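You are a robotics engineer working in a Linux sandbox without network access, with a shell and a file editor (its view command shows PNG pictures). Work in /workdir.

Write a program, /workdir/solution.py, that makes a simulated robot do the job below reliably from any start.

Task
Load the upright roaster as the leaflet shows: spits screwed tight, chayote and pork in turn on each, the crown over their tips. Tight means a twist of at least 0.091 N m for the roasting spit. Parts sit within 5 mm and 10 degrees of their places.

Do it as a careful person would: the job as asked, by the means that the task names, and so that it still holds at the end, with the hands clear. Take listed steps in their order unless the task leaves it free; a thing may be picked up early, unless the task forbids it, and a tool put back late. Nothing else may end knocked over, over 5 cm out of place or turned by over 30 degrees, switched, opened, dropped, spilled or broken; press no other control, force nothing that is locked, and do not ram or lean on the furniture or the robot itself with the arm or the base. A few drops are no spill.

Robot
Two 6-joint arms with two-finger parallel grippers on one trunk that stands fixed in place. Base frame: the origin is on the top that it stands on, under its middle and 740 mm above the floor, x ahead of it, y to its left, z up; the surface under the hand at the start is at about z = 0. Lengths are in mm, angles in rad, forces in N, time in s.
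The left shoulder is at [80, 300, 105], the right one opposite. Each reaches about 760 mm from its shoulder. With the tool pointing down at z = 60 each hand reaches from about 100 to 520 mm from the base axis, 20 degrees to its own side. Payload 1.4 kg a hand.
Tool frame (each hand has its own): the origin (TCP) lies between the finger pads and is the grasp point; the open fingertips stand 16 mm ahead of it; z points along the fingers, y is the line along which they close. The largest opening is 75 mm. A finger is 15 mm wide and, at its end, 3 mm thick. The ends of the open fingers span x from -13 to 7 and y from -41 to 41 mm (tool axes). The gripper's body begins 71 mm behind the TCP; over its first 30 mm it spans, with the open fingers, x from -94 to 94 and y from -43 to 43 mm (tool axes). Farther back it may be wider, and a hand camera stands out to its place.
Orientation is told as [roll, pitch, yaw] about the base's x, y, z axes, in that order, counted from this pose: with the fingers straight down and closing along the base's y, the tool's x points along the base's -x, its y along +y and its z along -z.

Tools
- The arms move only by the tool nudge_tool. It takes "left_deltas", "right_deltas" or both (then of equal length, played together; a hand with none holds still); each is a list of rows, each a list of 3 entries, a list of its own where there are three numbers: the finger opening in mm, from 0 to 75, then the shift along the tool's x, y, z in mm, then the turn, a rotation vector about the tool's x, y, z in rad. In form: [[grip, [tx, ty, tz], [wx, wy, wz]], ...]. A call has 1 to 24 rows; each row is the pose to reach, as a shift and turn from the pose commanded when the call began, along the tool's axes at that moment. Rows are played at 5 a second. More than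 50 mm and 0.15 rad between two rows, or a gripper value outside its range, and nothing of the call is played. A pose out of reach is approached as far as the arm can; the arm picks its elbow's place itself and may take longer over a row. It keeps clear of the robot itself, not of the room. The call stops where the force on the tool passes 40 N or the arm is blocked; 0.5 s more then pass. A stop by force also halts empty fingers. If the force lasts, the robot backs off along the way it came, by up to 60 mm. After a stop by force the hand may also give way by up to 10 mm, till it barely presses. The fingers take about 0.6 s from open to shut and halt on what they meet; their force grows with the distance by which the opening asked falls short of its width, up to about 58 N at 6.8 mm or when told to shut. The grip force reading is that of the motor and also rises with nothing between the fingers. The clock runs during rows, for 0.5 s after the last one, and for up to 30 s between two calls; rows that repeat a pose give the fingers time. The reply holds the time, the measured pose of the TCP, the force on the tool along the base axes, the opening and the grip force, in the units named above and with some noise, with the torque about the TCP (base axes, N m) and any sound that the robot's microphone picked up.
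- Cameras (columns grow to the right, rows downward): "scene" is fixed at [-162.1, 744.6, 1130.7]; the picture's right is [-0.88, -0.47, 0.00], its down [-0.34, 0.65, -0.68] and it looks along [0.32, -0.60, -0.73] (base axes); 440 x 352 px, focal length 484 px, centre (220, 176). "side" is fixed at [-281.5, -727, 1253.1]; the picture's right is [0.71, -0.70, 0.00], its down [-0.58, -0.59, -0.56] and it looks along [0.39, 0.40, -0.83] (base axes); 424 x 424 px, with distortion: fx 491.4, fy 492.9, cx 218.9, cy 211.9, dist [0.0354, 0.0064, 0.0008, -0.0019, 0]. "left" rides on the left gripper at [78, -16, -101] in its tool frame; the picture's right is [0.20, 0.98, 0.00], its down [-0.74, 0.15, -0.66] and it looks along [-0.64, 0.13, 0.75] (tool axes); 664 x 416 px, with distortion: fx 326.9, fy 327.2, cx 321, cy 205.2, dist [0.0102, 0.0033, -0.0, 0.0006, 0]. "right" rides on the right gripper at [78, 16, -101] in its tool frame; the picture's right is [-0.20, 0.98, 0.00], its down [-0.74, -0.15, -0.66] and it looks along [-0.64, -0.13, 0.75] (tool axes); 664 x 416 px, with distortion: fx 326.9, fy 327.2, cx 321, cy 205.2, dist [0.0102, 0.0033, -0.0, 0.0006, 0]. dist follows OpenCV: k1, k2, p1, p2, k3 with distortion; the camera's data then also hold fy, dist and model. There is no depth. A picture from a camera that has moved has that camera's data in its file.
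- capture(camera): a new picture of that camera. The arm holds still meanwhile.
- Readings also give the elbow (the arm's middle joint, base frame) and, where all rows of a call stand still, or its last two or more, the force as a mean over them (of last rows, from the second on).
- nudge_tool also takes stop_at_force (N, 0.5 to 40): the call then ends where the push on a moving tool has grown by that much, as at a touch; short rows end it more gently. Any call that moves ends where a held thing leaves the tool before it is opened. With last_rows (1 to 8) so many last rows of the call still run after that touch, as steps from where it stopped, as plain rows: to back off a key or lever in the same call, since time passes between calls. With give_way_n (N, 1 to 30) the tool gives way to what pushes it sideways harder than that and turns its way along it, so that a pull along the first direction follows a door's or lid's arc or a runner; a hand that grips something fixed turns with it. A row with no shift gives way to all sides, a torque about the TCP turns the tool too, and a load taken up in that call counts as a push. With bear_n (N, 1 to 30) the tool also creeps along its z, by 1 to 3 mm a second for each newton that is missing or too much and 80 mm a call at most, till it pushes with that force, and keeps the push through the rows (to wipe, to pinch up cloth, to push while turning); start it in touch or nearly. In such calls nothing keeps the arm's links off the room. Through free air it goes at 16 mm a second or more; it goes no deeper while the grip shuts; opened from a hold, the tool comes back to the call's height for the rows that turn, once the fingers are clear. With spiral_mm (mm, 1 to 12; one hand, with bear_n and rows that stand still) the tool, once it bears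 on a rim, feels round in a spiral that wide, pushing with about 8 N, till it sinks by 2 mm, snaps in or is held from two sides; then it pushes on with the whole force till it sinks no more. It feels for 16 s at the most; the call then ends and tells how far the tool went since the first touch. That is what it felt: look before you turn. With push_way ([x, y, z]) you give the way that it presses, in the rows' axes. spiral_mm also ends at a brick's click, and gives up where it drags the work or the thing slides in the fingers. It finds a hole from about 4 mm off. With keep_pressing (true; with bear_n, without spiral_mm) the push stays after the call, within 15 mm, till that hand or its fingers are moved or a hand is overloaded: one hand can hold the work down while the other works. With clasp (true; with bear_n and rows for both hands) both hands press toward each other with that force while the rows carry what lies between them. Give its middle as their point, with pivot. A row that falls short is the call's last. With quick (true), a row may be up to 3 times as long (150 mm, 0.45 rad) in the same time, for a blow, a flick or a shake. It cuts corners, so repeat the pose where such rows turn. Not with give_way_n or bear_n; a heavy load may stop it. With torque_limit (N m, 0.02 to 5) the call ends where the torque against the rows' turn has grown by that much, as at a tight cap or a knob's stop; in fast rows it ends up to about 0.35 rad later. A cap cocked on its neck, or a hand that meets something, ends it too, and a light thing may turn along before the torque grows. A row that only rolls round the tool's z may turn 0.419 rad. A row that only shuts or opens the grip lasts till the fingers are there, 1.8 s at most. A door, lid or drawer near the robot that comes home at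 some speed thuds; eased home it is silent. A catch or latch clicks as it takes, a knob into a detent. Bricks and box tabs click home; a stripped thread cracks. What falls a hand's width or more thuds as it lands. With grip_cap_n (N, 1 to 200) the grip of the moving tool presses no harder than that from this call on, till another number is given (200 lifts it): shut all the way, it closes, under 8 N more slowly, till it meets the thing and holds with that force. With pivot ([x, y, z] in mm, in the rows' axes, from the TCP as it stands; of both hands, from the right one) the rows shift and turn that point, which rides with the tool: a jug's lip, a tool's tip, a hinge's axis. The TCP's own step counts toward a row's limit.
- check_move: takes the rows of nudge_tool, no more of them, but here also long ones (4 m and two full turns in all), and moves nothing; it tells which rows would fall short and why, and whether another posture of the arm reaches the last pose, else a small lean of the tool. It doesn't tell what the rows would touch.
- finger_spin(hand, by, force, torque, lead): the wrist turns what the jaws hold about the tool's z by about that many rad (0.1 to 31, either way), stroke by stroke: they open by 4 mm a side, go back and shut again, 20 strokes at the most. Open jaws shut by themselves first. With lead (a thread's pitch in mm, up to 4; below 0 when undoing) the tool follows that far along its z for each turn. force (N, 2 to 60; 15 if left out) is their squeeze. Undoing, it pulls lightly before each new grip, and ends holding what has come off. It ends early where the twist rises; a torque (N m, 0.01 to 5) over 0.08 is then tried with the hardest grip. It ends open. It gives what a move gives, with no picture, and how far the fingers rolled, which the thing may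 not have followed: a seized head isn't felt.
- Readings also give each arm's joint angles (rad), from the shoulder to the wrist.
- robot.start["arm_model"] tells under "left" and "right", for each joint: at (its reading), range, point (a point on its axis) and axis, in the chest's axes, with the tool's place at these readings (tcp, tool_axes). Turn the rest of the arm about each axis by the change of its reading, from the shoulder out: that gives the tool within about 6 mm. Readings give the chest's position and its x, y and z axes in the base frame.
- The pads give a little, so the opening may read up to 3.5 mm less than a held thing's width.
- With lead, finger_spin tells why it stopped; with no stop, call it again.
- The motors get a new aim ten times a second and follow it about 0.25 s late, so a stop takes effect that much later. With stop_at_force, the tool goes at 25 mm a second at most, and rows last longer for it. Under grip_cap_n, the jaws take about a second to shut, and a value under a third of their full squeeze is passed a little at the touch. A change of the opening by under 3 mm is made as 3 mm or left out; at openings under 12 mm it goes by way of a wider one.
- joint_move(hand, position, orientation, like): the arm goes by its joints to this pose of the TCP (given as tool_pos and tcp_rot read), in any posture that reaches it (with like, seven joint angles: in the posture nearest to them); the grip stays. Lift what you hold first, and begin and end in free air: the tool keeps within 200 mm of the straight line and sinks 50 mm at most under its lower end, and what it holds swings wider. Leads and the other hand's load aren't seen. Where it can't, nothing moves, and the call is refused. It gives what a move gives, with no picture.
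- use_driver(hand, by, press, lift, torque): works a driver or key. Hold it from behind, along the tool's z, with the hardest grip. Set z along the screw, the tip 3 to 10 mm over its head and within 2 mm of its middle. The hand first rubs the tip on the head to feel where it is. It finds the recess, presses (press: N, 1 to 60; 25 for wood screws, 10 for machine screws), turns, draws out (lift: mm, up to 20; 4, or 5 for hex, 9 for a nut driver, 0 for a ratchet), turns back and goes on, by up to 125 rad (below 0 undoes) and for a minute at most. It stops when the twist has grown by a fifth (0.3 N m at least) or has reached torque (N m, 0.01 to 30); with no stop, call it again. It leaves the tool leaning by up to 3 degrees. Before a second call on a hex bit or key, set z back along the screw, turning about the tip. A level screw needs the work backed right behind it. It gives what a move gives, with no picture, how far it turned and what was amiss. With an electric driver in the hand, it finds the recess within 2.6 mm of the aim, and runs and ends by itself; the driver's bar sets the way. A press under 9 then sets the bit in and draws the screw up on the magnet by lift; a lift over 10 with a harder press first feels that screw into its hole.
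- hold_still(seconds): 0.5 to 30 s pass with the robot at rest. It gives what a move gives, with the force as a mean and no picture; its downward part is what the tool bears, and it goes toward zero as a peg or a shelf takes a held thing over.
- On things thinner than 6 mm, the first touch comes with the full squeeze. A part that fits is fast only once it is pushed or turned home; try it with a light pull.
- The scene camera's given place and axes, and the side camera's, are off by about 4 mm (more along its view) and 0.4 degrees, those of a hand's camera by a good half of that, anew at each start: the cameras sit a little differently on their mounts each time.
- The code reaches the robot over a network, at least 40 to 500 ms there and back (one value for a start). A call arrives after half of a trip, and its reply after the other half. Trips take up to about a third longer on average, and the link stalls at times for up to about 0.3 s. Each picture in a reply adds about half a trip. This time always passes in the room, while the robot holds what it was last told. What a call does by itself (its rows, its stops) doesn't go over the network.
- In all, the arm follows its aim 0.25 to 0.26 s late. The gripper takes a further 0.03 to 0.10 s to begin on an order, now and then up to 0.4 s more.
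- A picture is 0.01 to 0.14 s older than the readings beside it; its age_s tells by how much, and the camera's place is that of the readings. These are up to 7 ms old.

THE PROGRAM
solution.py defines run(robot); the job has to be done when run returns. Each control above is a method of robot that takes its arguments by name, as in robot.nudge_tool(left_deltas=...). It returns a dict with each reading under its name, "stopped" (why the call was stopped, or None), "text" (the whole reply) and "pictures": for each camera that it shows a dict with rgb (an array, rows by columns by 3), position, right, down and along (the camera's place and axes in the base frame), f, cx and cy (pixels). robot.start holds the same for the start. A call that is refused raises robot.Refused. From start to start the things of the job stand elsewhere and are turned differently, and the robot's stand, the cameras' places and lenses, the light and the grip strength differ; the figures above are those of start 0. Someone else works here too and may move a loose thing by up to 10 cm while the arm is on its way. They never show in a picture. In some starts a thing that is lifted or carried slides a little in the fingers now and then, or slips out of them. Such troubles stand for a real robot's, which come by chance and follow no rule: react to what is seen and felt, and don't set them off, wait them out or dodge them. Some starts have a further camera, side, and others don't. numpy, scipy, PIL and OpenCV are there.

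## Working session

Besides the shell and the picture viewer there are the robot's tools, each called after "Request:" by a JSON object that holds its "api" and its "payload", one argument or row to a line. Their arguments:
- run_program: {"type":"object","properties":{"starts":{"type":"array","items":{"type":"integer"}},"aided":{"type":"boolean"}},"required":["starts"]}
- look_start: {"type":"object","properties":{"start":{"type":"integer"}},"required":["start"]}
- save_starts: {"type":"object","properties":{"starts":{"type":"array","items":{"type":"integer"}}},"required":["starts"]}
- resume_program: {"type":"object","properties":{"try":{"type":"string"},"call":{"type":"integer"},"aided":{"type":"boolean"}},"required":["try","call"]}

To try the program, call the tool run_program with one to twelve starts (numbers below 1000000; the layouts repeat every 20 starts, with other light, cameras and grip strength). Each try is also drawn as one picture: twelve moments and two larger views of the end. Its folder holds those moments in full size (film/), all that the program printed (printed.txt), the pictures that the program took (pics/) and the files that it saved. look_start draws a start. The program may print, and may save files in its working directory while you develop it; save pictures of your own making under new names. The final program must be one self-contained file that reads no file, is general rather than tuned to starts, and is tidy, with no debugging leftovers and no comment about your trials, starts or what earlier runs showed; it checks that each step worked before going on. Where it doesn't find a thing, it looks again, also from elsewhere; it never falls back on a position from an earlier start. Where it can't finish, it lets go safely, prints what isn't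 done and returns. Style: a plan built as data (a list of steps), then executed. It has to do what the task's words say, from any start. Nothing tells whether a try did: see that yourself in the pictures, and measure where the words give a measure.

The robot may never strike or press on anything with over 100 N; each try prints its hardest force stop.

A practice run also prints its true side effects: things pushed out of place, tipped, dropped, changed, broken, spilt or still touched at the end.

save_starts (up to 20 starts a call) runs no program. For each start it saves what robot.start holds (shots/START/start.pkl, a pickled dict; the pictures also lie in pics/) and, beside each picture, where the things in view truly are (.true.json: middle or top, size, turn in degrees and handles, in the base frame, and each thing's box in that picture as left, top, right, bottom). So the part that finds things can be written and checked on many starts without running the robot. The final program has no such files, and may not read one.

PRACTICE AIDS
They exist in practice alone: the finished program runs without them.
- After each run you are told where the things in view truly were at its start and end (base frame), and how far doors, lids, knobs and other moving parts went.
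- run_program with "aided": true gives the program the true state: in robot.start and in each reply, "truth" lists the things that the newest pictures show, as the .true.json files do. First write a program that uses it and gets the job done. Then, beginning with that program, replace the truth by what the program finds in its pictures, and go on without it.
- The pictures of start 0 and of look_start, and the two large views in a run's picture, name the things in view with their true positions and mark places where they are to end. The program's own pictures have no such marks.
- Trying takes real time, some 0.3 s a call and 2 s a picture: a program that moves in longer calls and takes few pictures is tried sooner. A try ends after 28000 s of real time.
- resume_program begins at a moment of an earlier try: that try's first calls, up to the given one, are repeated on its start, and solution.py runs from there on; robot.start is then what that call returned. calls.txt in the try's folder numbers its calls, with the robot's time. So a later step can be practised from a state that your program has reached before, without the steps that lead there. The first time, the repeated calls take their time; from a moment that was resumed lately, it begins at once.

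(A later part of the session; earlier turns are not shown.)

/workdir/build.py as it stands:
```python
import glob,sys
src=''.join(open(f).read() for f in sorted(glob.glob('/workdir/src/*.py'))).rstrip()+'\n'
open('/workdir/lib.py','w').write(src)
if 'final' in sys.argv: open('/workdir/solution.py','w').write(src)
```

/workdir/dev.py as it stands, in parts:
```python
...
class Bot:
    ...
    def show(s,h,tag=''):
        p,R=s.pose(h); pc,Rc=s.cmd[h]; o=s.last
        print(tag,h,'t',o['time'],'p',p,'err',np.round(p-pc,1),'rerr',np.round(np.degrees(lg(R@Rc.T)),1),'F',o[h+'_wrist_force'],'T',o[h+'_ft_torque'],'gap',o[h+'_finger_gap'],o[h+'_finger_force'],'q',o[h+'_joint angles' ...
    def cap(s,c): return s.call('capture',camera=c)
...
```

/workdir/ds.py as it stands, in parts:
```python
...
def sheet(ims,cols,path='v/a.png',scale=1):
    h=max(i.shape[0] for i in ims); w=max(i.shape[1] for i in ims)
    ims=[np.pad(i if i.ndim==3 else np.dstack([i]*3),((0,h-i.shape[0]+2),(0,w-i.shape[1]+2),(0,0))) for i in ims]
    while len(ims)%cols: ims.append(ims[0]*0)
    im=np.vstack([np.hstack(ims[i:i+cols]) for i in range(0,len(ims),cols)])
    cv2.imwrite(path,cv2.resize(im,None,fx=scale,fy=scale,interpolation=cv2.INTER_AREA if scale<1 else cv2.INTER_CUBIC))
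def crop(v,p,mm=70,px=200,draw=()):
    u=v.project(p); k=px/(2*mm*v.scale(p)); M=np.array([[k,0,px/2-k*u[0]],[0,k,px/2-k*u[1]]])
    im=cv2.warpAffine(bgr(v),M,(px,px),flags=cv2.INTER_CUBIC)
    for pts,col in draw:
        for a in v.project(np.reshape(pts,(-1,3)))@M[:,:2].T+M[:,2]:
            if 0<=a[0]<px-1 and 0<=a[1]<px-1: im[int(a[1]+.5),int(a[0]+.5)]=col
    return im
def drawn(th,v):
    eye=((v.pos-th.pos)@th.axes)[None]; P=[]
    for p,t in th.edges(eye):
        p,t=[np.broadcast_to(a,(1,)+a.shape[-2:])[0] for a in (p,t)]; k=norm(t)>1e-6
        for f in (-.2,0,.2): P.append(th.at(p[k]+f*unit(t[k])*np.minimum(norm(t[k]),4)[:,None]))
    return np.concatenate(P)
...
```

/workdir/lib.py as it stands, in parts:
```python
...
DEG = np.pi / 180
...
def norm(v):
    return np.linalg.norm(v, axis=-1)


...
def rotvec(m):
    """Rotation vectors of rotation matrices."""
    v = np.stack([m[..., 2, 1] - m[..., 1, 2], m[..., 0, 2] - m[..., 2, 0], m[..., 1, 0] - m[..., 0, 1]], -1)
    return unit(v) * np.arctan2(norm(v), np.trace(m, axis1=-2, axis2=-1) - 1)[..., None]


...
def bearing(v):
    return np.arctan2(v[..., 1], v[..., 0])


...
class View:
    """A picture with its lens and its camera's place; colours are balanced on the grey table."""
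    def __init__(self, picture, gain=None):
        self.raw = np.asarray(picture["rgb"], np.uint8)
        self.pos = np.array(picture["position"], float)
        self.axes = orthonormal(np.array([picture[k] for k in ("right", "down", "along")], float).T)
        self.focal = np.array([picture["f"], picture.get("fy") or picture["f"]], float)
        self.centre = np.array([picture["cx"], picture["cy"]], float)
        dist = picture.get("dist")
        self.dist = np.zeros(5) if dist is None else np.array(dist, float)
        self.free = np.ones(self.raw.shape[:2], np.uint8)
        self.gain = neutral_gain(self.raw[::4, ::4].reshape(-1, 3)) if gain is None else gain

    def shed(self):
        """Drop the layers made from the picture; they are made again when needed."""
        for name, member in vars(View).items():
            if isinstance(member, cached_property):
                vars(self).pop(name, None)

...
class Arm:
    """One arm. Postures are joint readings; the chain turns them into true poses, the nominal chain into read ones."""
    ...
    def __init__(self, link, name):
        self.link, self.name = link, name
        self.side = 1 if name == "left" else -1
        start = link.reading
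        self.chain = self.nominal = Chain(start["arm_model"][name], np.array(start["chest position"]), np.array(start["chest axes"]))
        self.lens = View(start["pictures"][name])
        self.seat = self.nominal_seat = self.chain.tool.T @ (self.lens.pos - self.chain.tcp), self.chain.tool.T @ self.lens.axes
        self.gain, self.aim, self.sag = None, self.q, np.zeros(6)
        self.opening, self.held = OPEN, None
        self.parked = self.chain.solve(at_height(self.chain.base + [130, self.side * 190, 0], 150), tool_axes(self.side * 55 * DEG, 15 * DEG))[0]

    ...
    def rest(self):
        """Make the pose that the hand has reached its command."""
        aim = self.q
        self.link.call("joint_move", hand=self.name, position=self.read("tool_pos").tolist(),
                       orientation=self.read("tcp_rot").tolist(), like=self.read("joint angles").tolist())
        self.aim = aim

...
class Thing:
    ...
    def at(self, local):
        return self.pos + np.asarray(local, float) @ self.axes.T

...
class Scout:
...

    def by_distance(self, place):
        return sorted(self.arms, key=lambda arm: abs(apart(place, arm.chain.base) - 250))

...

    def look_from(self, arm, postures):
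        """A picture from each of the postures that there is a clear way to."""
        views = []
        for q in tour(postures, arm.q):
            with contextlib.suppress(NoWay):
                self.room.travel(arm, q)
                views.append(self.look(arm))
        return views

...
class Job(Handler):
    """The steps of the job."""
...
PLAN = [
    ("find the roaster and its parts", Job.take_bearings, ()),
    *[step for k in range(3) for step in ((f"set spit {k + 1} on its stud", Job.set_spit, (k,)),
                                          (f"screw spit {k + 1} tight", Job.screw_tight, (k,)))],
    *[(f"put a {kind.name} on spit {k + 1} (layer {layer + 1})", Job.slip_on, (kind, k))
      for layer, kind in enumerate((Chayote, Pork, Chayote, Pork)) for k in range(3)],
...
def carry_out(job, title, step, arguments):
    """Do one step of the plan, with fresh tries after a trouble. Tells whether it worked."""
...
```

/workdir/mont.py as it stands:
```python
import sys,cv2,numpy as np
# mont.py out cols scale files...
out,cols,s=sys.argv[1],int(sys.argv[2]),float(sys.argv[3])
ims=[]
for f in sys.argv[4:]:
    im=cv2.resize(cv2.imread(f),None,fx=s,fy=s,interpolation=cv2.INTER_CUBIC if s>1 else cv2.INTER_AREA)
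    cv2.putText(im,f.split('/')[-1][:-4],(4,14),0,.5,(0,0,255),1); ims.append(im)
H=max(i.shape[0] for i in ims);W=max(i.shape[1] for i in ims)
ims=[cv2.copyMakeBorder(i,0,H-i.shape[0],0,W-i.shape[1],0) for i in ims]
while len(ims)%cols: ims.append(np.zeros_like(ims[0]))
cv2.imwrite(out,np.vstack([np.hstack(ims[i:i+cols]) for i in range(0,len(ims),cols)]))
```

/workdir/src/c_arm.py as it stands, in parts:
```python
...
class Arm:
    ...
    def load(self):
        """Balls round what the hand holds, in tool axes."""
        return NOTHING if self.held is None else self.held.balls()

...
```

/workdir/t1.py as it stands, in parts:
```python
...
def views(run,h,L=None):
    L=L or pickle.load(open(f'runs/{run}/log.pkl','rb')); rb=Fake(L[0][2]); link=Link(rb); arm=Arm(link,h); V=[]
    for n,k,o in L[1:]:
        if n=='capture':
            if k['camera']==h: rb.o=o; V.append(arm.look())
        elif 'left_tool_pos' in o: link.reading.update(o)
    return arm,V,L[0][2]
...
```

```bash
cd /workdir; tail -n +201 src/g_job.py; cat exp.py | head -80; cat ds.py
```

```text
        return thing

    def spots(self, thing, arms):
        """The thing at rest on free level places, those first that suit some arms best."""
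        ground, reach = self.room.ground, apart(thing.BALLS, 0 * Z).max() + 9
        places = grid([150, ground.foot.pos[1] - 450], [480, ground.foot.pos[1] + 450], 0, 20).reshape(-1, 3)
        places[:, 2] = ground.height(places)
        level = (np.abs(ground.off_boards(places)) > reach + 3) & (apart(places, ground.foot.pos) > FOOT_R + reach + 10)
        places = places[level & (between(balls(places + 10 * Z, reach)[:, None], self.room.clutter([thing])) > 18)]
        effort = sum(((apart(places, arm.chain.base) - 320) / 80) ** 2 for arm in arms) + apart(places, thing.pos) / 300
        for i in peaks(places, np.exp(-effort / 10), 30, 30):
            for yaw in (0, 40, 80)[:3 if thing.TURNS == 3 else 1]:
                yield thing.moved(places[i] - thing.BOTTOM * Z, rot(yaw * DEG * Z))

    def lay_down(self, arm, spot):
        """Leave the held thing at a spot."""
        costs = self.pick_costs(arm, spot, arm.held)[0]
        if not np.isfinite(costs.min()):
            raise Trouble(f"the {spot.name} can't be put down there")
        p, axes = (a[0, np.argmin(costs)] for a in spot.holds(arm.held))
        self.room.travel(arm, arm.posture(p + 25 * Z, axes))
        self.site = spot.pos
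        self.sight_held(arm, self.look(arm))
        p, axes = (a[0, np.argmin(costs)] for a in spot.holds(arm.held))
        arm.settle(p + 25 * Z, axes, arm.held.pos, 2.0)
        if (arm.lower(p, axes, 6.0, 2.0 if isinstance(spot, Round) else 10.0) or 0) > 12:
            raise Trouble(f"something is in the {spot.name}'s way")
        spot.pos[:2] = self.let_go(arm).pos[:2]
        self.room.things.append(spot)

    def put_aside(self, arm, onward=None):
        """Lay the held thing down; where it can be, at a spot from which some arm can take it on."""
        thing, fallback = arm.held.carried_by(*arm.pose()), None
        for spot in self.spots(thing, [arm] + list(onward or [])[:1]):
            if np.isfinite(self.pick_costs(arm, spot, arm.held).min()):
                fallback = fallback or spot
                if not onward or self.best_hold([spot], onward):
                    return self.lay_down(arm, spot)
        if fallback is None:
            raise Trouble(f"there is no free place for the {thing.name}")
        return self.lay_down(arm, fallback)

    def best_hold(self, things, onward):
        """The arm, thing, grip and turn that cost least, given what each grip costs each arm afterwards; or None."""
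        best, least = None, np.inf
        for (arm, later), thing in itertools.product(onward.items(), things):
            costs = self.pick_costs(arm, thing) + (later + thing.GRIPS[2])[:, None]
            if costs.min() < least:
                best, least = (arm, thing, np.unravel_index(np.argmin(costs), costs.shape)), costs.min()
        return best

    def bring_closer(self, things, onward):
        """Move one of some things to where an arm can take it on."""
        reachable = [(arm, thing) for thing in things for arm in self.arms if np.isfinite(self.pick_costs(arm, thing).min())]
        for arm, thing in reachable:
            for spot in self.spots(thing, [arm, next(iter(onward))]):
                hold = self.best_hold([thing], {arm: self.pick_costs(arm, spot).min(1)})
                if hold and self.best_hold([spot], onward):
                    self.take_hold(*hold)
                    arm.lift(thing.LIFT)
                    return self.put_aside(arm, onward)
        raise Trouble(f"no hand can fetch a {things[0].name}")

    def pinches(self, spit):
        """Ways to pinch a lying spit near its tip: where along it, tool poses, and a cost for each."""
        along, flip, pitch, lean = (a.ravel() for a in np.meshgrid([97.0, 86.0, 75.0], [0, np.pi], range(-20, 31, 5), [0, -7, 7, -14, 14]))
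        axes = rot(np.outer(lean * DEG, spit.axes[:, 2])) @ tool_axes(bearing(spit.axes[:, 2]) + flip, pitch * DEG)
        return along, spit.at(np.outer(along, Z)) - axes @ PINCH, axes, (97 - along) / 8 + (pitch / 18) ** 2 + (lean / 6) ** 2

    def raising(self, arm, spit, along, p, axes):
        """The tool poses that swing a pinched spit up till it hangs; None where the arm can't."""
        start, t = p + axes @ PINCH, np.linspace(0, 1, 17)[1:, None]
        top = max(self.room.ground.height(spit.balls()[:, :3]).max(), BOARD_Z) + along + 14
        for share, pitch in itertools.product((1.0, 0.7, 0.35, 0.0, -0.5), (10, 20, 0, 30, -10)):
            way = (spit.pos - start) * [share, share, 0] * (1 - np.cos(t * np.pi / 2)) + (top - start[2]) * np.sin(t * np.pi / 2) * Z
            turns = axes @ rot(t * rotvec(axes.T @ tool_axes(bearing(axes[:, 1]) - np.pi / 2, pitch * DEG)))
            way = start + way - turns @ PINCH
            if np.isfinite(self.room.costs(arm, way, turns, (0,), 8.0, [spit]).max()):
                return way, turns
        return None

    def best_pinch(self, spits, onward):
        """The arm, spit and pinch that cost least; or None."""
        offers = []
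        for spit, arm in itertools.product(spits, self.arms):
            _, p, axes, costs = self.pinches(spit)
            costs = costs + self.room.costs(arm, p, axes, (0, 30), 20.0, [spit]) + (arm not in onward)
            offers += [(costs[i], arm, spit, i) for i in np.argsort(costs)[:10] if np.isfinite(costs[i])]
        for _, arm, spit, i in sorted(offers, key=lambda offer: offer[0]):
            if self.raising(arm, spit, *(a[i] for a in self.pinches(spit)[:3])):
                return arm, spit, i
        return None

    def pinch(self, arm):
        """Shut the fingers on a rod so lightly that it can swing between them."""
        for openings in itertools.islice(itertools.cycle([(12, 8.8, 5.6), (12, 9.0, 5.9), (12, 8.4, 5.3)]), 9):
            for opening in openings:
                arm.opening = opening
                arm.play([arm.aim] * 3, grip_cap_n=200)
            if arm.gap > 5.8 and 3 < arm.read("finger_force") < 13:
                return
            arm.grip(16)
        raise Trouble("the fingers get no light hold of the spit")

    def stand_up(self, spits, onward):
        """Let one of the lying spits swing up in a light pinch, and stand it on its nut."""
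        best = self.best_pinch(spits, onward)
        if best is None:
            raise Trouble("no hand gets at a spit's tip")
        arm, spit, i = best
        self.site, arm.opening = spit.middle, OPEN
        along, p, axes, _ = (a[i] for a in self.pinches(spit))
        self.sight(spit, self.peek(self.use(arm), p + 40 * Z, axes, spit.balls()[:, :3]), ((4, 4, 0), (0, 0, 3)))
        along, p, axes, _ = (a[i] for a in self.pinches(spit))
        arm.opening = 20.0
        self.room.travel(arm, arm.posture(p + 30 * Z, axes))
        arm.settle(p + 30 * Z, axes, PINCH)
        high = arm.lower(p, axes, 8.0, 5.0)
        if high is not None:
            if high > 10:
                raise Trouble("the fingers met something above the spit")
            arm.line(arm.pose()[0] + 0.5 * Z)
        self.pinch(arm)
        way = self.raising(arm, spit, along, *arm.pose())
        if way is None:
            raise Trouble("the spit can't be raised from there")
        arm.trace(*way, rest=4)
        if abs(arm.grip(0, spit.SQUEEZE) - spit.WIDTH) > 2:
            raise Trouble("the spit slipped from the fingers")
        self.room.things.remove(spit)
        view = self.look(arm)
        p, axes = view.tool
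        swings = rot(np.outer(np.arange(-40, 41, 2) * DEG, axes[:, 1]))
        pos = p + axes @ PINCH - along * swings[..., 2]
        best = np.argmax(scan(spit, pos, swings, [view]))
        arm.held = spit.moved(pos[best], swings[best]).seen_from(p, axes)
        self.sight_held(arm, view, ((2, 0.5, 3), (1, 2, 0)))
        self.put_aside(arm, onward)


# ---------------------------------------------------------------- loading the roaster
class Job(Handler):
    """The steps of the job."""

    def heights(self, goal):
        """How far above its place a part hovers, and from how far above it may be let go."""
        if isinstance(goal, Spit):
            return STUD_H + 8, 0.0
        return FLOOR_Z + SPIT_L + 10 - goal.pos[2] - goal.BOTTOM, max(85 - goal.pos[2], 4)

    def fit_costs(self, arm, goal, held=None):
        """For each grip and turn, how awkward it is to put a part in its place."""
        costs = self.room.costs(arm, *goal.holds(held), self.heights(goal), goal.WIDTH + 12)
        if isinstance(goal, Spit):
            free = np.isfinite(self.room.costs(arm, *goal.holds(held), (0,), goal.WIDTH + 12))
            sweep = sum(np.cumprod([np.roll(free, way * i, 1) for i in range(1, 12)], 0).sum(0) for way in (-1, 1))
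            costs += np.where(sweep >= 4, 40 / np.clip(sweep, 1, 16), np.inf)
        return costs

    def fetch(self, kind, k):
        """Get a part into a hand that can put it in its place."""
        goal = self.room.roaster.place(kind, k)
        onward = {arm: self.fit_costs(arm, goal).min(1) for arm in self.arms}
        onward = dict(sorted([item for item in onward.items() if np.isfinite(item[1].min())], key=lambda item: item[1].min()))
        if not onward:
            raise Trouble(f"no hand reaches the {kind.name}'s place")
        for _ in range(4):
            things = self.loose(kind)
            upright = [thing for thing in things if thing.tilt < 45 * DEG]
            if hold := self.best_hold(upright, onward):
                self.take_hold(*hold)
                hold[0].lift(25)
                return hold[0]
            if upright:
                self.bring_closer(upright, onward)
            else:
                self.stand_up(things, onward)
        raise Trouble(f"no {kind.name} could be brought within reach")

    def over_place(self, arm, k, turn, rise=0.0):
        """The tool pose that has the held part at a height above its place."""
        p, axes = (a[0, turn] for a in self.room.roaster.place(type(arm.held), k).holds(arm.held))
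        return p + rise * Z, axes

    def line_up(self, arm, k, turn, hover, play=None):
        """Measure the held part and the roaster in one picture."""
        roaster = self.room.roaster
        tops = roaster.at(roaster.STUDS) + (STUD_H if isinstance(arm.held, Spit) else SPIT_L) * Z
        points = np.concatenate([circle(top - drop * Z, 4, n=4) for top in (tops if k is None else [tops[k]]) for drop in (0, 10)])
        view = self.peek(arm, *self.over_place(arm, k, turn, hover), points)
        self.site = roaster.pos
        held = self.sight_held(arm, view, play)
        self.sight(roaster, view.without(held.balls() + [0, 0, 0, 2]), ((3, 3, 0), (0, 0, 1.5)))

    def best_turn(self, arm, k):
        costs = self.fit_costs(arm, self.room.roaster.place(type(arm.held), k), arm.held)[0]
        if not np.isfinite(costs.min()):
            raise Trouble(f"the {arm.held.name} sits too askew in the hand")
        return np.argmin(costs)

    def set_spit(self, k):
        """Set a spit's nut on its stud."""
        arm = self.fetch(Spit, k)
        turn, hover = self.best_turn(arm, k), STUD_H + 8
        for _ in range(4):
            self.line_up(arm, k, turn, hover, ((1.5, 0.5, 3), (1, 2, 0)))
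            p, axes = self.over_place(arm, k, turn, STUD_H)
            aside = 8.5 * axes[:, 1] * np.sign((arm.pose()[0] - p) @ axes[:, 1])
            arm.settle(p + aside + 8 * Z, axes, arm.held.pos, 1.5)
            high = arm.lower(p + aside, axes, 8.0, 8.0)
            if high is not None:
                arm.held.pos = arm.held.at(-high * Z)
            arm.lift(8)
            self.line_up(arm, k, turn, hover - 2, ((1.5, 0.5, 0), (1, 2, 0)))
            arm.settle(*self.over_place(arm, k, turn, STUD_H + 4), arm.held.pos, 0.6)
            high = arm.lower(*self.over_place(arm, k, turn), 20.0, 2.0)
            if high is not None and high < 6:
                self.room.roaster.stacks[k].append(Spit)
                self.counts[Spit] -= 1
                return
            arm.lift(10)
        raise Trouble("the nut doesn't go on its stud")

    def screw_tight(self, k):
        """Turn a spit clockwise, stroke by stroke, till its rod slips in the hardest grip."""
        arm = next(arm for arm in self.arms if arm.held is not None)
        roaster, held = self.room.roaster, arm.held
        spit = roaster.place(Spit, k)
        roaster.stacks[k].clear()
        free = np.isfinite(self.room.costs(arm, *spit.holds(held), (0, 3), 20.0)[0])
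        roaster.stacks[k].append(Spit)
        now = np.argmax(spit.holds(held)[1][0, :, :, 1] @ arm.pose()[1][:, 1])
        down, up = (np.cumprod(free[(now + way * np.arange(1, 18)) % spit.TURNS]).sum() for way in (-1, 1))
        low, high, turned = now - down, now + up, 0.0

        def sweep(first, last, **options):
            turns = spit.axes @ rot(np.outer(np.linspace(first, last, 2 * abs(last - first) + 1) * 10 * DEG, Z)) @ held.axes.T
            rise = max(3 - turned / 360, 0) * Z
            return arm.trace(spit.pos + rise - turns @ held.pos, turns, **options)

        while turned < 4.25 * 360:
            sweep(now, low)
            turned += 10 * (now - low)
            arm.grip(18)
            sweep(low, high, rest=2)
            now = high
            if abs(arm.grip(0) - spit.WIDTH) > 2:
                raise Trouble("the spit is no longer between the fingers")
        self.let_go(arm)

    def slip_on(self, kind, k):
        """Thread a round on a spit, or the crown on all three."""
        arm, roaster = self.fetch(kind, k), self.room.roaster
        goal, turn = roaster.place(kind, k), self.best_turn(arm, k)
        hover, _ = self.heights(goal)
        for _ in range(3):
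            self.line_up(arm, k, turn, hover)
            arm.settle(*self.over_place(arm, k, turn, hover - 4), arm.held.pos)
            before = arm.held.pos
            if not arm.line(*self.over_place(arm, k, turn, hover - 24), step=2.0, stop_at_force=5):
                self.sight_held(arm, self.look(arm))
                if norm(arm.held.pos - before) < 4:
                    break
            arm.lift(24)
        else:
            raise Trouble(f"the {kind.name} doesn't go over the tip")
        rises = np.arange(hover - 24, 1.5, -1.0)
        p, axes = self.over_place(arm, k, turn)
        clear = self.room.clearance(arm, arm.posture(p + np.outer(rises, Z), axes), kind.WIDTH + 12, NOTHING, floor=None) > 4
        arm.line(p + rises[max(np.cumprod(clear).sum() - 1, 0)] * Z, axes, step=5.0, stop_at_force=6)
        arm.grip(kind.WIDTH + 12)
        arm.held = None
        arm.lift(FLOOR_Z + SPIT_L + TIP_Z + 10 - arm.pose()[0][2])
        self.counts[kind] -= 1
        if k is None:
            roaster.crowned = True
        else:
            roaster.stacks[k].append(kind)

    def clear_hands(self):
        for arm in self.arms:
            self.park(arm)

    def recover(self):
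        """After a failed step: put down what is held, and look afresh at where the hand was at work."""
        for arm in self.arms:
            if arm.held is not None and abs(arm.gap - arm.held.WIDTH) < 5:
                arm.lift(20)
                self.put_aside(arm)
            elif arm.opening < OPEN:
                self.site = self.site if arm.held is None else arm.pose()[0]
                arm.held = None
                arm.grip(min(max(arm.gap + 10, arm.opening), OPEN))
                arm.lift(40)
                arm.opening = OPEN
        if self.room.ground and self.site is not None:
            self.look_round(at_height(self.site, 0))
        self.site = None


PLAN = [
    ("find the roaster and its parts", Job.take_bearings, ()),
    *[step for k in range(3) for step in ((f"set spit {k + 1} on its stud", Job.set_spit, (k,)),
                                          (f"screw spit {k + 1} tight", Job.screw_tight, (k,)))],
    *[(f"put a {kind.name} on spit {k + 1} (layer {layer + 1})", Job.slip_on, (kind, k))
      for layer, kind in enumerate((Chayote, Pork, Chayote, Pork)) for k in range(3)],
    ("put the crown over the tips", Job.slip_on, (Crown, None)),
    ("take the hands clear", Job.clear_hands, ()),
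]
TRIES = 5


def carry_out(job, title, step, arguments):
    """Do one step of the plan, with fresh tries after a trouble. Tells whether it worked."""
    for _ in range(TRIES):
        try:
            step(job, *arguments)
            return True
        except Trouble as trouble:
            print(f"{title}: {trouble}")
        with contextlib.suppress(Trouble):
            job.recover()
    return False


def run(robot):
    job = Job(robot)
    for i, step in enumerate(PLAN):
        if not carry_out(job, *step):
            with contextlib.suppress(Trouble):
                job.clear_hands()
            print("Not done:", "; ".join(title for title, _, _ in PLAN[i:]))
            return
    print("The roaster is loaded.")
"""helpers for experiments"""
import pickle,sys,time
from lib import *
np.set_printoptions(precision=2,suppress=True,linewidth=170)
class Rec:
    def __init__(s,robot):
        s.r=robot; s.start=robot.start; s.Refused=robot.Refused; s.log=[('start',{},robot.start)]
    def __getattr__(s,n):
        def f(**k):
            o=getattr(s.r,n)(**k); s.log.append((n,k,o)); return o
        return f
    def save(s): pickle.dump(s.log,open('log.pkl','wb'))
def show(arm,tag=''):
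    p,a=arm.pose(); r=arm.link.reading
    print(tag,'t%.0f'%r['time'],'p',p,'F',arm.force,'T',arm.read('ft_torque'),'gap',arm.gap,arm.read('finger_force'),r['stopped'] or '')
def guarded(f):
    def run(robot):
        rb=Rec(robot)
        try: f(rb)
        except Exception:
            import traceback; traceback.print_exc(file=sys.stdout)
        rb.save()
    return run
def truth(st,name): return [t for t in st['truth'] if name in t['name']]
class T:
    def __init__(s,b): s.b=b
    def balls(s): return s.b
def park(room,arm):
    q,_=arm.solve(np.array([190,arm.side*490,150.]),tool_axes(arm.side*55*DEG,15*DEG)); room.travel(arm,q,settle=False)
def calib(room,arm,c,n=8,fix=True):
    room.foot=Foot(c); room.leaflet=(np.array([520,c[1],0]),X,240)
    Q=viewpoints(room,arm,at_height(c,15),(332,115),(260,400),lowest=110); print('viewpoints',len(Q))
    V=[]
    for q in spread_out(Q,arm.q,n):
        room.travel(arm,q); V.append(arm.look())
    cs=[find_foot(v) for v in V]
    arm.gain=np.median([table_gain(v,c) for v,c in zip(V,cs) if c is not None],0)
    S=[];yaw=None
    for v,c1 in zip(V,cs):
        if c1 is None: continue
        v.balance(arm.gain); s=sight_foot(v,c1,yaw)
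        if s and s['studs']>=2: S.append((v,s)); yaw=bearing(s['axes'][:,0])
    f,rms=calibrate(arm,S,Foot(c),1.0 if fix else 15.)
    print(arm.name,len(S),arm.offset/DEG,arm.mount_shift,arm.mount_turn/DEG,f.centre,'%.1f %.2f'%(f.yaw/DEG,rms))
    room.foot=f
    return f
def resume(robot,run,state='state.pkl',hand='left'):
    L0=pickle.load(open(f'/workdir/runs/{run}/log.pkl','rb'))
    st=dict(L0[0][2]); now=dict(robot.start); robot.start=st
    link=Link(robot); A={h:Arm(link,h) for h in HANDS}; link.reading.update({k:v for k,v in now.items() if k!='pictures'})
    a=A[hand]; a.offset,a.mount_shift,a.mount_turn,a.gain,f,A['left'].aim,A['right'].aim=pickle.load(open(f'/workdir/runs/{run}/{state}','rb'))
    room=Room(); room.foot=f; room.leaflet=(np.array([520,f.centre[1],0]),X,240)
    a.opening=a.gap
    return link,A['left'],A['right'],room,L0
def watch(R,tgt,cam,yaw=(.8,2.2)):
    rng=np.random.default_rng(0); n=4000
    a=tool_axes(rng.uniform(*yaw,n),rng.uniform(0,1.2,n),rng.uniform(-.3,.3,n)); cp,ca=R.camera(np.zeros(3),a)
    p=cam-cp; qq,rm=R.solve(p,a); sc=np.where((rm>.05)&(p[:,2]>70),(ca@unit([0,-.35,1]))@unit(tgt-cam),-1); i=sc.argmax()
    R.follow([qq[i]])
import pickle,sys,time,glob
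from lib import *
np.set_printoptions(precision=2,suppress=True,linewidth=170)
SETS=['runs/024_start20','runs/024_start35']+[f'runs/025_start{i}' for i in (22,23,25,27,29)]
def mk(d):
    v=View.__new__(View); v.raw=d['rgb']
    for k in ('pos','axes','focal','centre','dist','free','tool','gain'): setattr(v,k,d[k])
    return v
def load(run):
    D=pickle.load(open(f'{run}/data.pkl','rb')); D['views']=[mk(d) for d in D['views']]; D['close']=[mk(d) for d in D['close']]
    c=[t for t in D['things'] if 'foot' in t['name']][0]['centre']; D['shift']=D['foot'][0]-at_height(c,0); return D
def bgr(v): return np.clip(v.rgb[...,::-1],0,255).astype(np.uint8).copy()
def sheet(ims,cols,path='v/a.png',scale=1):
    h=max(i.shape[0] for i in ims); w=max(i.shape[1] for i in ims)
    ims=[np.pad(i if i.ndim==3 else np.dstack([i]*3),((0,h-i.shape[0]+2),(0,w-i.shape[1]+2),(0,0))) for i in ims]
    while len(ims)%cols: ims.append(ims[0]*0)
    im=np.vstack([np.hstack(ims[i:i+cols]) for i in range(0,len(ims),cols)])
    cv2.imwrite(path,cv2.resize(im,None,fx=scale,fy=scale,interpolation=cv2.INTER_AREA if scale<1 else cv2.INTER_CUBIC))
def crop(v,p,mm=70,px=200,draw=()):
    u=v.project(p); k=px/(2*mm*v.scale(p)); M=np.array([[k,0,px/2-k*u[0]],[0,k,px/2-k*u[1]]])
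    im=cv2.warpAffine(bgr(v),M,(px,px),flags=cv2.INTER_CUBIC)
    for pts,col in draw:
        for a in v.project(np.reshape(pts,(-1,3)))@M[:,:2].T+M[:,2]:
            if 0<=a[0]<px-1 and 0<=a[1]<px-1: im[int(a[1]+.5),int(a[0]+.5)]=col
    return im
def drawn(th,v):
    eye=((v.pos-th.pos)@th.axes)[None]; P=[]
    for p,t in th.edges(eye):
        p,t=[np.broadcast_to(a,(1,)+a.shape[-2:])[0] for a in (p,t)]; k=norm(t)>1e-6
        for f in (-.2,0,.2): P.append(th.at(p[k]+f*unit(t[k])*np.minimum(norm(t[k]),4)[:,None]))
    return np.concatenate(P)
def show(th,v,mm=40,px=200): return crop(v,th.middle,mm,px,[(drawn(th,v),(255,0,0))])
```

```bash
cd /workdir; ls runs | tail -5; head -5 runs/025_start22/calls.txt | cut -c1-250; ls runs/025_start22; cat last.sh; cat dev.py | head -30; python3 - <<'E'
import pickle
D=pickle.load(open('/workdir/runs/025_start22/data.pkl','rb'))
for t in D['things'][:16]: print(t)
E
```

```text
025_start25
025_start26
025_start27
025_start28
025_start29
1 2.9 s nudge_tool
2 5.7 s nudge_tool
3 5.8 s capture
4 9.2 s nudge_tool
5 9.3 s capture
calls.txt
data.pkl
film
film.png
log.pkl
pics
printed.txt
solution.py
stock.pkl
#!/bin/bash
# last.sh N cols scale : montage of last N pics of newest run
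d=$(ls -d /workdir/runs/* | tail -1); python3 /workdir/mont.py /workdir/v/a.png $2 $3 $(ls $d/pics/*.png | grep -v 000_ | tail -$1)
import numpy as np, cv2, pickle, os
from scipy.spatial.transform import Rotation as Rot
R0=np.diag([-1.,1,-1])
def rpy2R(r): return Rot.from_euler('xyz',r).as_matrix()@R0
def R2rpy(R): return Rot.from_matrix(R@R0).as_euler('xyz')
def rv(v): return Rot.from_rotvec(v).as_matrix()
def lg(R): return Rot.from_matrix(R).as_rotvec()
class Bot:
    def __init__(s,robot):
        s.r=robot; s.last=robot.start; s.log=[('start',{},robot.start)]
        s.cmd={h:s.pose(h) for h in('left','right')}
        s.grip={h:75. for h in('left','right')}
    def pose(s,h): return np.array(s.last[h+'_tool_pos'],float),rpy2R(s.last[h+'_tcp_rot'])
    def call(s,name,**k):
        o=getattr(s.r,name)(**k); s.log.append((name,k,o))
        if 'left_tool_pos' in o: s.last=o
        return o
    def move(s,h,p,R=None,grip=None,step=40,astep=0.13,hold=0,**k):
        p0,Ra=s.cmd[h]; p=np.array(p,float)
        if R is None: R=Ra
        if grip is not None: s.grip[h]=grip
        n=max(1,int(np.ceil(max(np.linalg.norm(p-p0)/step,np.linalg.norm(lg(Ra.T@R))/astep))))
        w=lg(Ra.T@R)
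        path=[(p0+(p-p0)*i/n,Ra@rv(w*i/n)) for i in range(1,n+1)]+[(p,R)]*hold
        while path:
            ch,path=path[:24],path[24:]
            pc,Rc=s.cmd[h]
            rows=[[s.grip[h],list(map(float,Rc.T@(a-pc))),list(map(float,lg(Rc.T@b)))] for a,b in ch]
            o=s.call('nudge_tool',**{h+'_deltas':rows},**k)
            s.cmd[h]=ch[-1]
{'name': 'roaster foot', 'centre': [387.0, 46.0, 11.0], 'size': [196.0, 196.0, 22.0], 'yaw': -176.0, 'tilt': 0, 'foot_top_z': [0.0, 22.0]}
{'name': 'chayote round', 'centre': [238.0, 475.0, 19.0], 'size': [41.0, 39.0, 17.0], 'yaw': -25.0, 'tilt': 0, 'foot_top_z': [10.0, 27.0]}
{'name': 'pork round', 'centre': [199.0, -327.0, 19.0], 'size': [41.0, 39.0, 17.0], 'yaw': 166.0, 'tilt': 0, 'foot_top_z': [10.0, 27.0]}
{'name': 'chayote round', 'centre': [253.0, 351.0, 19.0], 'size': [41.0, 39.0, 17.0], 'yaw': 149.0, 'tilt': 0, 'foot_top_z': [10.0, 27.0]}
{'name': 'pork round', 'centre': [324.0, -160.0, 19.0], 'size': [41.0, 39.0, 17.0], 'yaw': -90.0, 'tilt': 0, 'foot_top_z': [10.0, 27.0]}
{'name': 'chayote round', 'centre': [165.0, 412.0, 9.0], 'size': [41.0, 39.0, 17.0], 'yaw': 106.0, 'tilt': 0, 'foot_top_z': [0.0, 17.0]}
{'name': 'pork round', 'centre': [158.0, -207.0, 9.0], 'size': [41.0, 39.0, 17.0], 'yaw': -154.0, 'tilt': 0, 'foot_top_z': [0.0, 17.0]}
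{'name': 'chayote round', 'centre': [258.0, 273.0, 19.0], 'size': [41.0, 39.0, 17.0], 'yaw': 103.0, 'tilt': 0, 'foot_top_z': [10.0, 27.0]}
{'name': 'pork round', 'centre': [393.0, -180.0, 19.0], 'size': [41.0, 39.0, 17.0], 'yaw': -105.0, 'tilt': 0, 'foot_top_z': [10.0, 27.0]}
{'name': 'chayote round', 'centre': [180.0, 194.0, 9.0], 'size': [41.0, 39.0, 17.0], 'yaw': 2.0, 'tilt': 0, 'foot_top_z': [0.0, 17.0]}
{'name': 'pork round', 'centre': [291.0, -361.0, 19.0], 'size': [41.0, 39.0, 17.0], 'yaw': -172.0, 'tilt': 0, 'foot_top_z': [10.0, 27.0]}
{'name': 'chayote round', 'centre': [188.0, 258.0, 15.0], 'size': [41.0, 39.0, 17.0], 'yaw': 63.0, 'tilt': 20, 'foot_top_z': [-2.0, 32.0]}
{'name': 'pork round', 'centre': [355.0, -312.0, 19.0], 'size': [41.0, 39.0, 17.0], 'yaw': 37.0, 'tilt': 0, 'foot_top_z': [10.0, 27.0]}
{'name': 'roaster crown', 'centre': [509.0, -249.0, 25.0], 'size': [114.0, 102.0, 30.0], 'yaw': -135.0, 'tilt': 0, 'foot_top_z': [10.0, 40.0]}
{'name': 'roasting spit', 'centre': [340.0, 481.0, 15.0], 'size': [28.0, 28.0, 112.0], 'yaw': 128.0, 'tilt': 103, 'foot_top_z': [-14.0, 44.0]}
{'name': 'roasting spit', 'centre': [371.0, 336.0, 20.0], 'size': [28.0, 28.0, 112.0], 'yaw': 81.0, 'tilt': 97, 'foot_top_z': [-3.0, 43.0]}
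```

```bash
cd /workdir; df -h . | tail -1
cat > harness.py <<'E'
"""dev harness: logging, checkpoints, fit pictures"""
import sys,pickle,time,traceback,os,glob,functools,json,warnings
warnings.filterwarnings('ignore',category=DeprecationWarning)
import lib
from lib import *
from ds import drawn,crop
np.set_printoptions(precision=1,suppress=True,linewidth=200)
S=dict(n=0,t=0.0,depth=0,truth=[],k=0,log=None)
def log(*a): print('%6.1f'%S['t'],' '*S['depth']+' '.join(str(x) for x in a),file=S['log'],flush=True)
def cfg():
    try: return json.load(open('/workdir/cfg.json'))
    except Exception: return {}
class Proxy:
    def __init__(s,r): s.r=r; s.start=r.start; s.Refused=r.Refused
    def __getattr__(s,n):
        def f(**k):
            try: o=getattr(s.r,n)(**k)
            except s.Refused as e: log('#REFUSED',n,e); raise
            S['n']+=1; S['t']=o.get('time',S['t'])
            if o.get('truth'): S['truth']=o['truth']
            h=k.get('hand') or ('left' if 'left_deltas' in k else 'right' if 'right_deltas' in k else None)
            if h and h+'_tool_pos' in o:
                rows=k.get(h+'_deltas'); opt={a:b for a,b in k.items() if 'deltas' not in a and a not in('position','orientation','like','hand')}
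                extra={a:b for a,b in o.items() if a not in s.start and a not in('stopped','text','pictures','truth')} if 'arm_model' in s.start else {}
                log('#%d'%S['n'],n[:5],h[0],len(rows) if rows else '',opt or '','p',np.array(o[h+'_tool_pos']),'F',np.array(o[h+'_wrist_force']),'Tz %.2f'%o[h+'_ft_torque'][2],'gap',o[h+'_finger_gap'],o[h+'_finger_force'],(o['stopped'] or '')[:150],extra or '')
            return o
        return f
def tname(t): return getattr(t,'name',type(t).__name__)
def desc(t):
    if isinstance(t,Thing): return '%s@%s tilt%.0f yaw%.0f'%(tname(t)[:5],t.pos,t.tilt/DEG,bearing(t.axes[:,0 if t.tilt<.8 else 2])/DEG)
    if isinstance(t,Arm): return t.name
    if isinstance(t,type): return t.__name__
    if isinstance(t,(list,tuple)): return '['+','.join(desc(x) for x in t[:3])+']'
    if isinstance(t,dict): return '{'+','.join(desc(x) for x in t)+'}'
    if isinstance(t,np.ndarray): return str(t) if t.size<=3 else 'arr'
    if isinstance(t,View): return 'view%d'%getattr(t,'n',0)
    if isinstance(t,float): return '%.2f'%t
    return str(t)[:40]
def traced(cls,name):
    f=getattr(cls,name)
    @functools.wraps(f)
    def g(self,*a,**k):
        log('>',name,*[desc(x) for x in a]); S['depth']+=1; c=time.process_time()
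        try: r=f(self,*a,**k)
        except Trouble as e: S['depth']-=1; log('<',name,'TROUBLE',e); raise
        S['depth']-=1; c=time.process_time()-c
        if r is not None or c>3: log('<',name,desc(r),'cpu%.1f'%c)
        return r
    setattr(cls,name,g)
def near_truth(t):
    key=tname(t).split()[0].replace('roaster','foot'); c=t.at(56*Z) if isinstance(t,Spit) else t.at(15*Z) if isinstance(t,Crown) else t.at(11*Z) if isinstance(t,Roaster) else t.pos
    L=[x for x in S['truth'] if key in x['name']]
    if not L: return ''
    x=min(L,key=lambda x:norm(np.array(x['centre'])-c)); d=c-x['centre']
    return 'vs truth %s tilt%d yaw%d'%(d,x['tilt'],x['yaw']) if norm(d)<60 else ''
def slim(v):
    d={k:x for k,x in vars(v).items() if k in('pos','axes','focal','centre','dist','gain','tool','q','gap','n')}
    d['free']=cv2.imencode('.png',v.free)[1]; d['png']=cv2.imencode('.png',v.raw)[1]; return d
def fat(d):
    v=View.__new__(View); vars(v).update(d); v.free=cv2.imdecode(d['free'],0); v.raw=cv2.imdecode(d['png'],1); return v
def install():
    for cls in (Scout,Handler,Job):
        for name,f in list(vars(cls).items()):
            if callable(f) and not name.startswith('_') and name not in cfg().get('quiet',())+['by_distance','look','use','park','pick_costs','fit_costs','heights','over_place','pinches','spots','raising','look_from'][:] : traced(cls,name)
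    for name in ('lower','settle'): traced(Arm,name)
    look=Arm.look
    def look2(self):
        v=look(self); v.n=S['n']; return v
    Arm.look=look2
    fit0=lib.fit
    def fit2(thing,views,ways,*a,**k):
        r=fit0(thing,views,ways,*a,**k)
        if len(views)==1 and sys._getframe(1).f_code.co_name!='refit':
            S['k']+=1; v=views[0]; os.makedirs('fits',exist_ok=True); nm='fits/%03d_%03d_%s'%(v.n,S['k'],tname(thing)[:5])
            log('fit',nm,desc(r),'moved',r.pos-thing.pos,'turn',rotvec(r.axes@thing.axes.T)/DEG,'share %.2f'%r.share,near_truth(r))
            pickle.dump((thing,slim(v),ways,a,k,r,S['truth']),open(nm+'.pkl','wb'))
        return r
    lib.fit=fit2
    cal0=lib.calibrate
    def cal2(arm,sightings,foot,first):
        r=cal0(arm,sightings,foot,first); log('calibrated',arm.name,len(sightings),'misfit %.2f'%r[1],desc(r[0]),near_truth(r[0]),'offsets',(arm.nominal.at-arm.chain.at)/DEG); return r
    lib.calibrate=cal2
    st0=lib.take_stock
    def st2(views,*a):
        r=st0(views,*a)
        for t in r: log('stock',desc(t),'share %.2f'%t.share,near_truth(t))
        if cfg().get('stock'): pickle.dump(([slim(v) for v in views],a,r,S['truth']),open('stock_%03d.pkl'%S['n'],'wb'))
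        return r
    lib.take_stock=st2
def checkpoint(job,i):
    rb,job.link.robot=job.link.robot,None
    for a in job.arms: a.lens.shed()
    pickle.dump((i,job,S['truth']),open('ck_%04d.pkl'%S['n'],'wb')); job.link.robot=rb
def run(robot):
    S['log']=open('log.txt','a'); install(); rb=Proxy(robot); C=cfg()
    try:
        if 'arm_model' in robot.start: job,first=Job(rb),0; S['truth']=robot.start.get('truth',[])
        else:
            d,n=C['resume']; first,job,S['truth']=pickle.load(open(f'/workdir/runs/{d}/ck_{n:04d}.pkl','rb')); S['n']=n
            job.link.robot=rb; job.link.reading.update({k:v for k,v in robot.start.items() if k!='pictures'})
        if C.get('tries'): lib.TRIES=C['tries']
        if C.get('script'):
            import importlib; return importlib.import_module(C['script']).main(job,log,S)
        for i,(title,step,args) in list(enumerate(PLAN))[first:C.get('last',99)+1]:
            log('=== step',i,title,'call',S['n']); checkpoint(job,i)
            if not carry_out(job,title,getattr(Job,step.__name__),args):
                print('FAILED at',i,title); break
        else: checkpoint(job,i+1)
        print('end t=%.0f cpu=%.0f'%(S['t'],time.process_time()))
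    except Exception:
        traceback.print_exc(file=S['log']); S['log'].flush(); print(traceback.format_exc()[-600:])
E
sed -i "s/cfg().get('quiet',())/cfg().get('quiet',[])/" harness.py
cat > stub.py <<'E'
import sys
sys.path.insert(0,'/workdir')
from harness import run
E
cp stub.py solution.py; echo '{"last":2,"tries":1,"stock":1}' > cfg.json
cat > fits.py <<'E'
"""fits.py run [first last] [mm px cols]: sheet of fits"""
import sys,glob,pickle
from harness import *
from ds import sheet
d=sorted(glob.glob(f'/workdir/runs/{sys.argv[1]}*'))[-1]; a,b=(int(x) for x in sys.argv[2:4]) if len(sys.argv)>3 else (0,9999)
px=int(sys.argv[4]) if len(sys.argv)>4 else 300; cols=int(sys.argv[5]) if len(sys.argv)>5 else 4; key=sys.argv[6] if len(sys.argv)>6 else ''
ims=[]
for f in sorted(glob.glob(d+'/fits/*'+key+'*.pkl')):
    n=int(f.split('/')[-1].split('_')[0])
    if a<=n<=b:
        t,v,ways,_,_,r,_=pickle.load(open(f,'rb')); v=fat(v)
        mm={Spit:75,Crown:80,Roaster:125}.get(type(r),38); mid=r.at(50*Z) if isinstance(r,Spit) else r.at(60*Z) if isinstance(r,Roaster) and r.stacks[0] else r.middle
        im=crop(v,mid,mm,px,[(drawn(r,v),(0,0,255))]); cv2.putText(im,f.split('/')[-1][:-4]+' %.2f'%r.share,(2,12),0,.45,(0,255,255),1); ims.append(im)
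sheet(ims,cols); print(len(ims))
E
python3 build.py; python3 -c "import harness"
```

```text
/dev/vda        252G  3.0G   79G   4% /
```

Request:
{"api": "run_program", "payload": {
  "starts": [22],
  "aided": true
}}

```text
start 22: the program ran to its end; ended at 216 s after 121 calls; force stops 0; side effects: none; picture: runs/026_start22/film.png
truly, at the start (base frame, mm): roaster foot middle [387.0, 46.0, 11.0], turned -176.0 degrees; chayote round middle [238.0, 475.0, 19.0], turned -25.0 degrees; pork round middle [199.0, -327.0, 19.0], turned 166.0 degrees; chayote round middle [253.0, 351.0, 19.0], turned 149.0 degrees; pork round middle [324.0, -160.0, 19.0], turned -90.0 degrees; chayote round middle [165.0, 412.0, 9.0], turned 106.0 degrees; pork round middle [158.0, -207.0, 9.0], turned -154.0 degrees; chayote round middle [258.0, 273.0, 19.0], turned 103.0 degrees; pork round middle [393.0, -180.0, 19.0], turned -105.0 degrees; chayote round middle [180.0, 194.0, 9.0], turned 2.0 degrees; pork round middle [291.0, -361.0, 19.0], turned -172.0 degrees; chayote round middle [188.0, 258.0, 15.0], turned 63.0 degrees; pork round middle [355.0, -312.0, 19.0], turned 37.0 degrees; roaster crown middle [509.0, -249.0, 25.0], turned -135.0 degrees; roasting spit middle [340.0, 481.0, 15.0], turned 128.0 degrees; roasting spit middle [371.0, 336.0, 20.0], turned 81.0 degrees
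truly, at the end (base frame, mm): roaster foot middle [387.0, 46.0, 11.0], turned -176.0 degrees; chayote round middle [238.0, 475.0, 19.0], turned -25.0 degrees; pork round middle [199.0, -327.0, 19.0], turned 166.0 degrees; chayote round middle [253.0, 351.0, 19.0], turned 149.0 degrees; pork round middle [324.0, -160.0, 19.0], turned -90.0 degrees; chayote round middle [165.0, 412.0, 9.0], turned 106.0 degrees; pork round middle [158.0, -207.0, 9.0], turned -154.0 degrees; chayote round middle [258.0, 273.0, 19.0], turned 103.0 degrees; pork round middle [393.0, -180.0, 19.0], turned -105.0 degrees; chayote round middle [180.0, 194.0, 9.0], turned 2.0 degrees; pork round middle [291.0, -361.0, 19.0], turned -172.0 degrees; chayote round middle [188.0, 258.0, 15.0], turned 63.0 degrees; pork round middle [355.0, -312.0, 19.0], turned 37.0 degrees; roaster crown middle [509.0, -249.0, 25.0], turned -135.0 degrees; roasting spit middle [340.0, 481.0, 15.0], turned 128.0 degrees; roasting spit middle [371.0, 336.0, 20.0], turned 80.0 degrees
set spit 1 on its stud: the left hand was stopped: stopped in row 3 (left hand): the held thing left the tool; the commanded pose is now the measured one
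FAILED at 1 set spit 1 on its stud
end t=216 cpu=34
```

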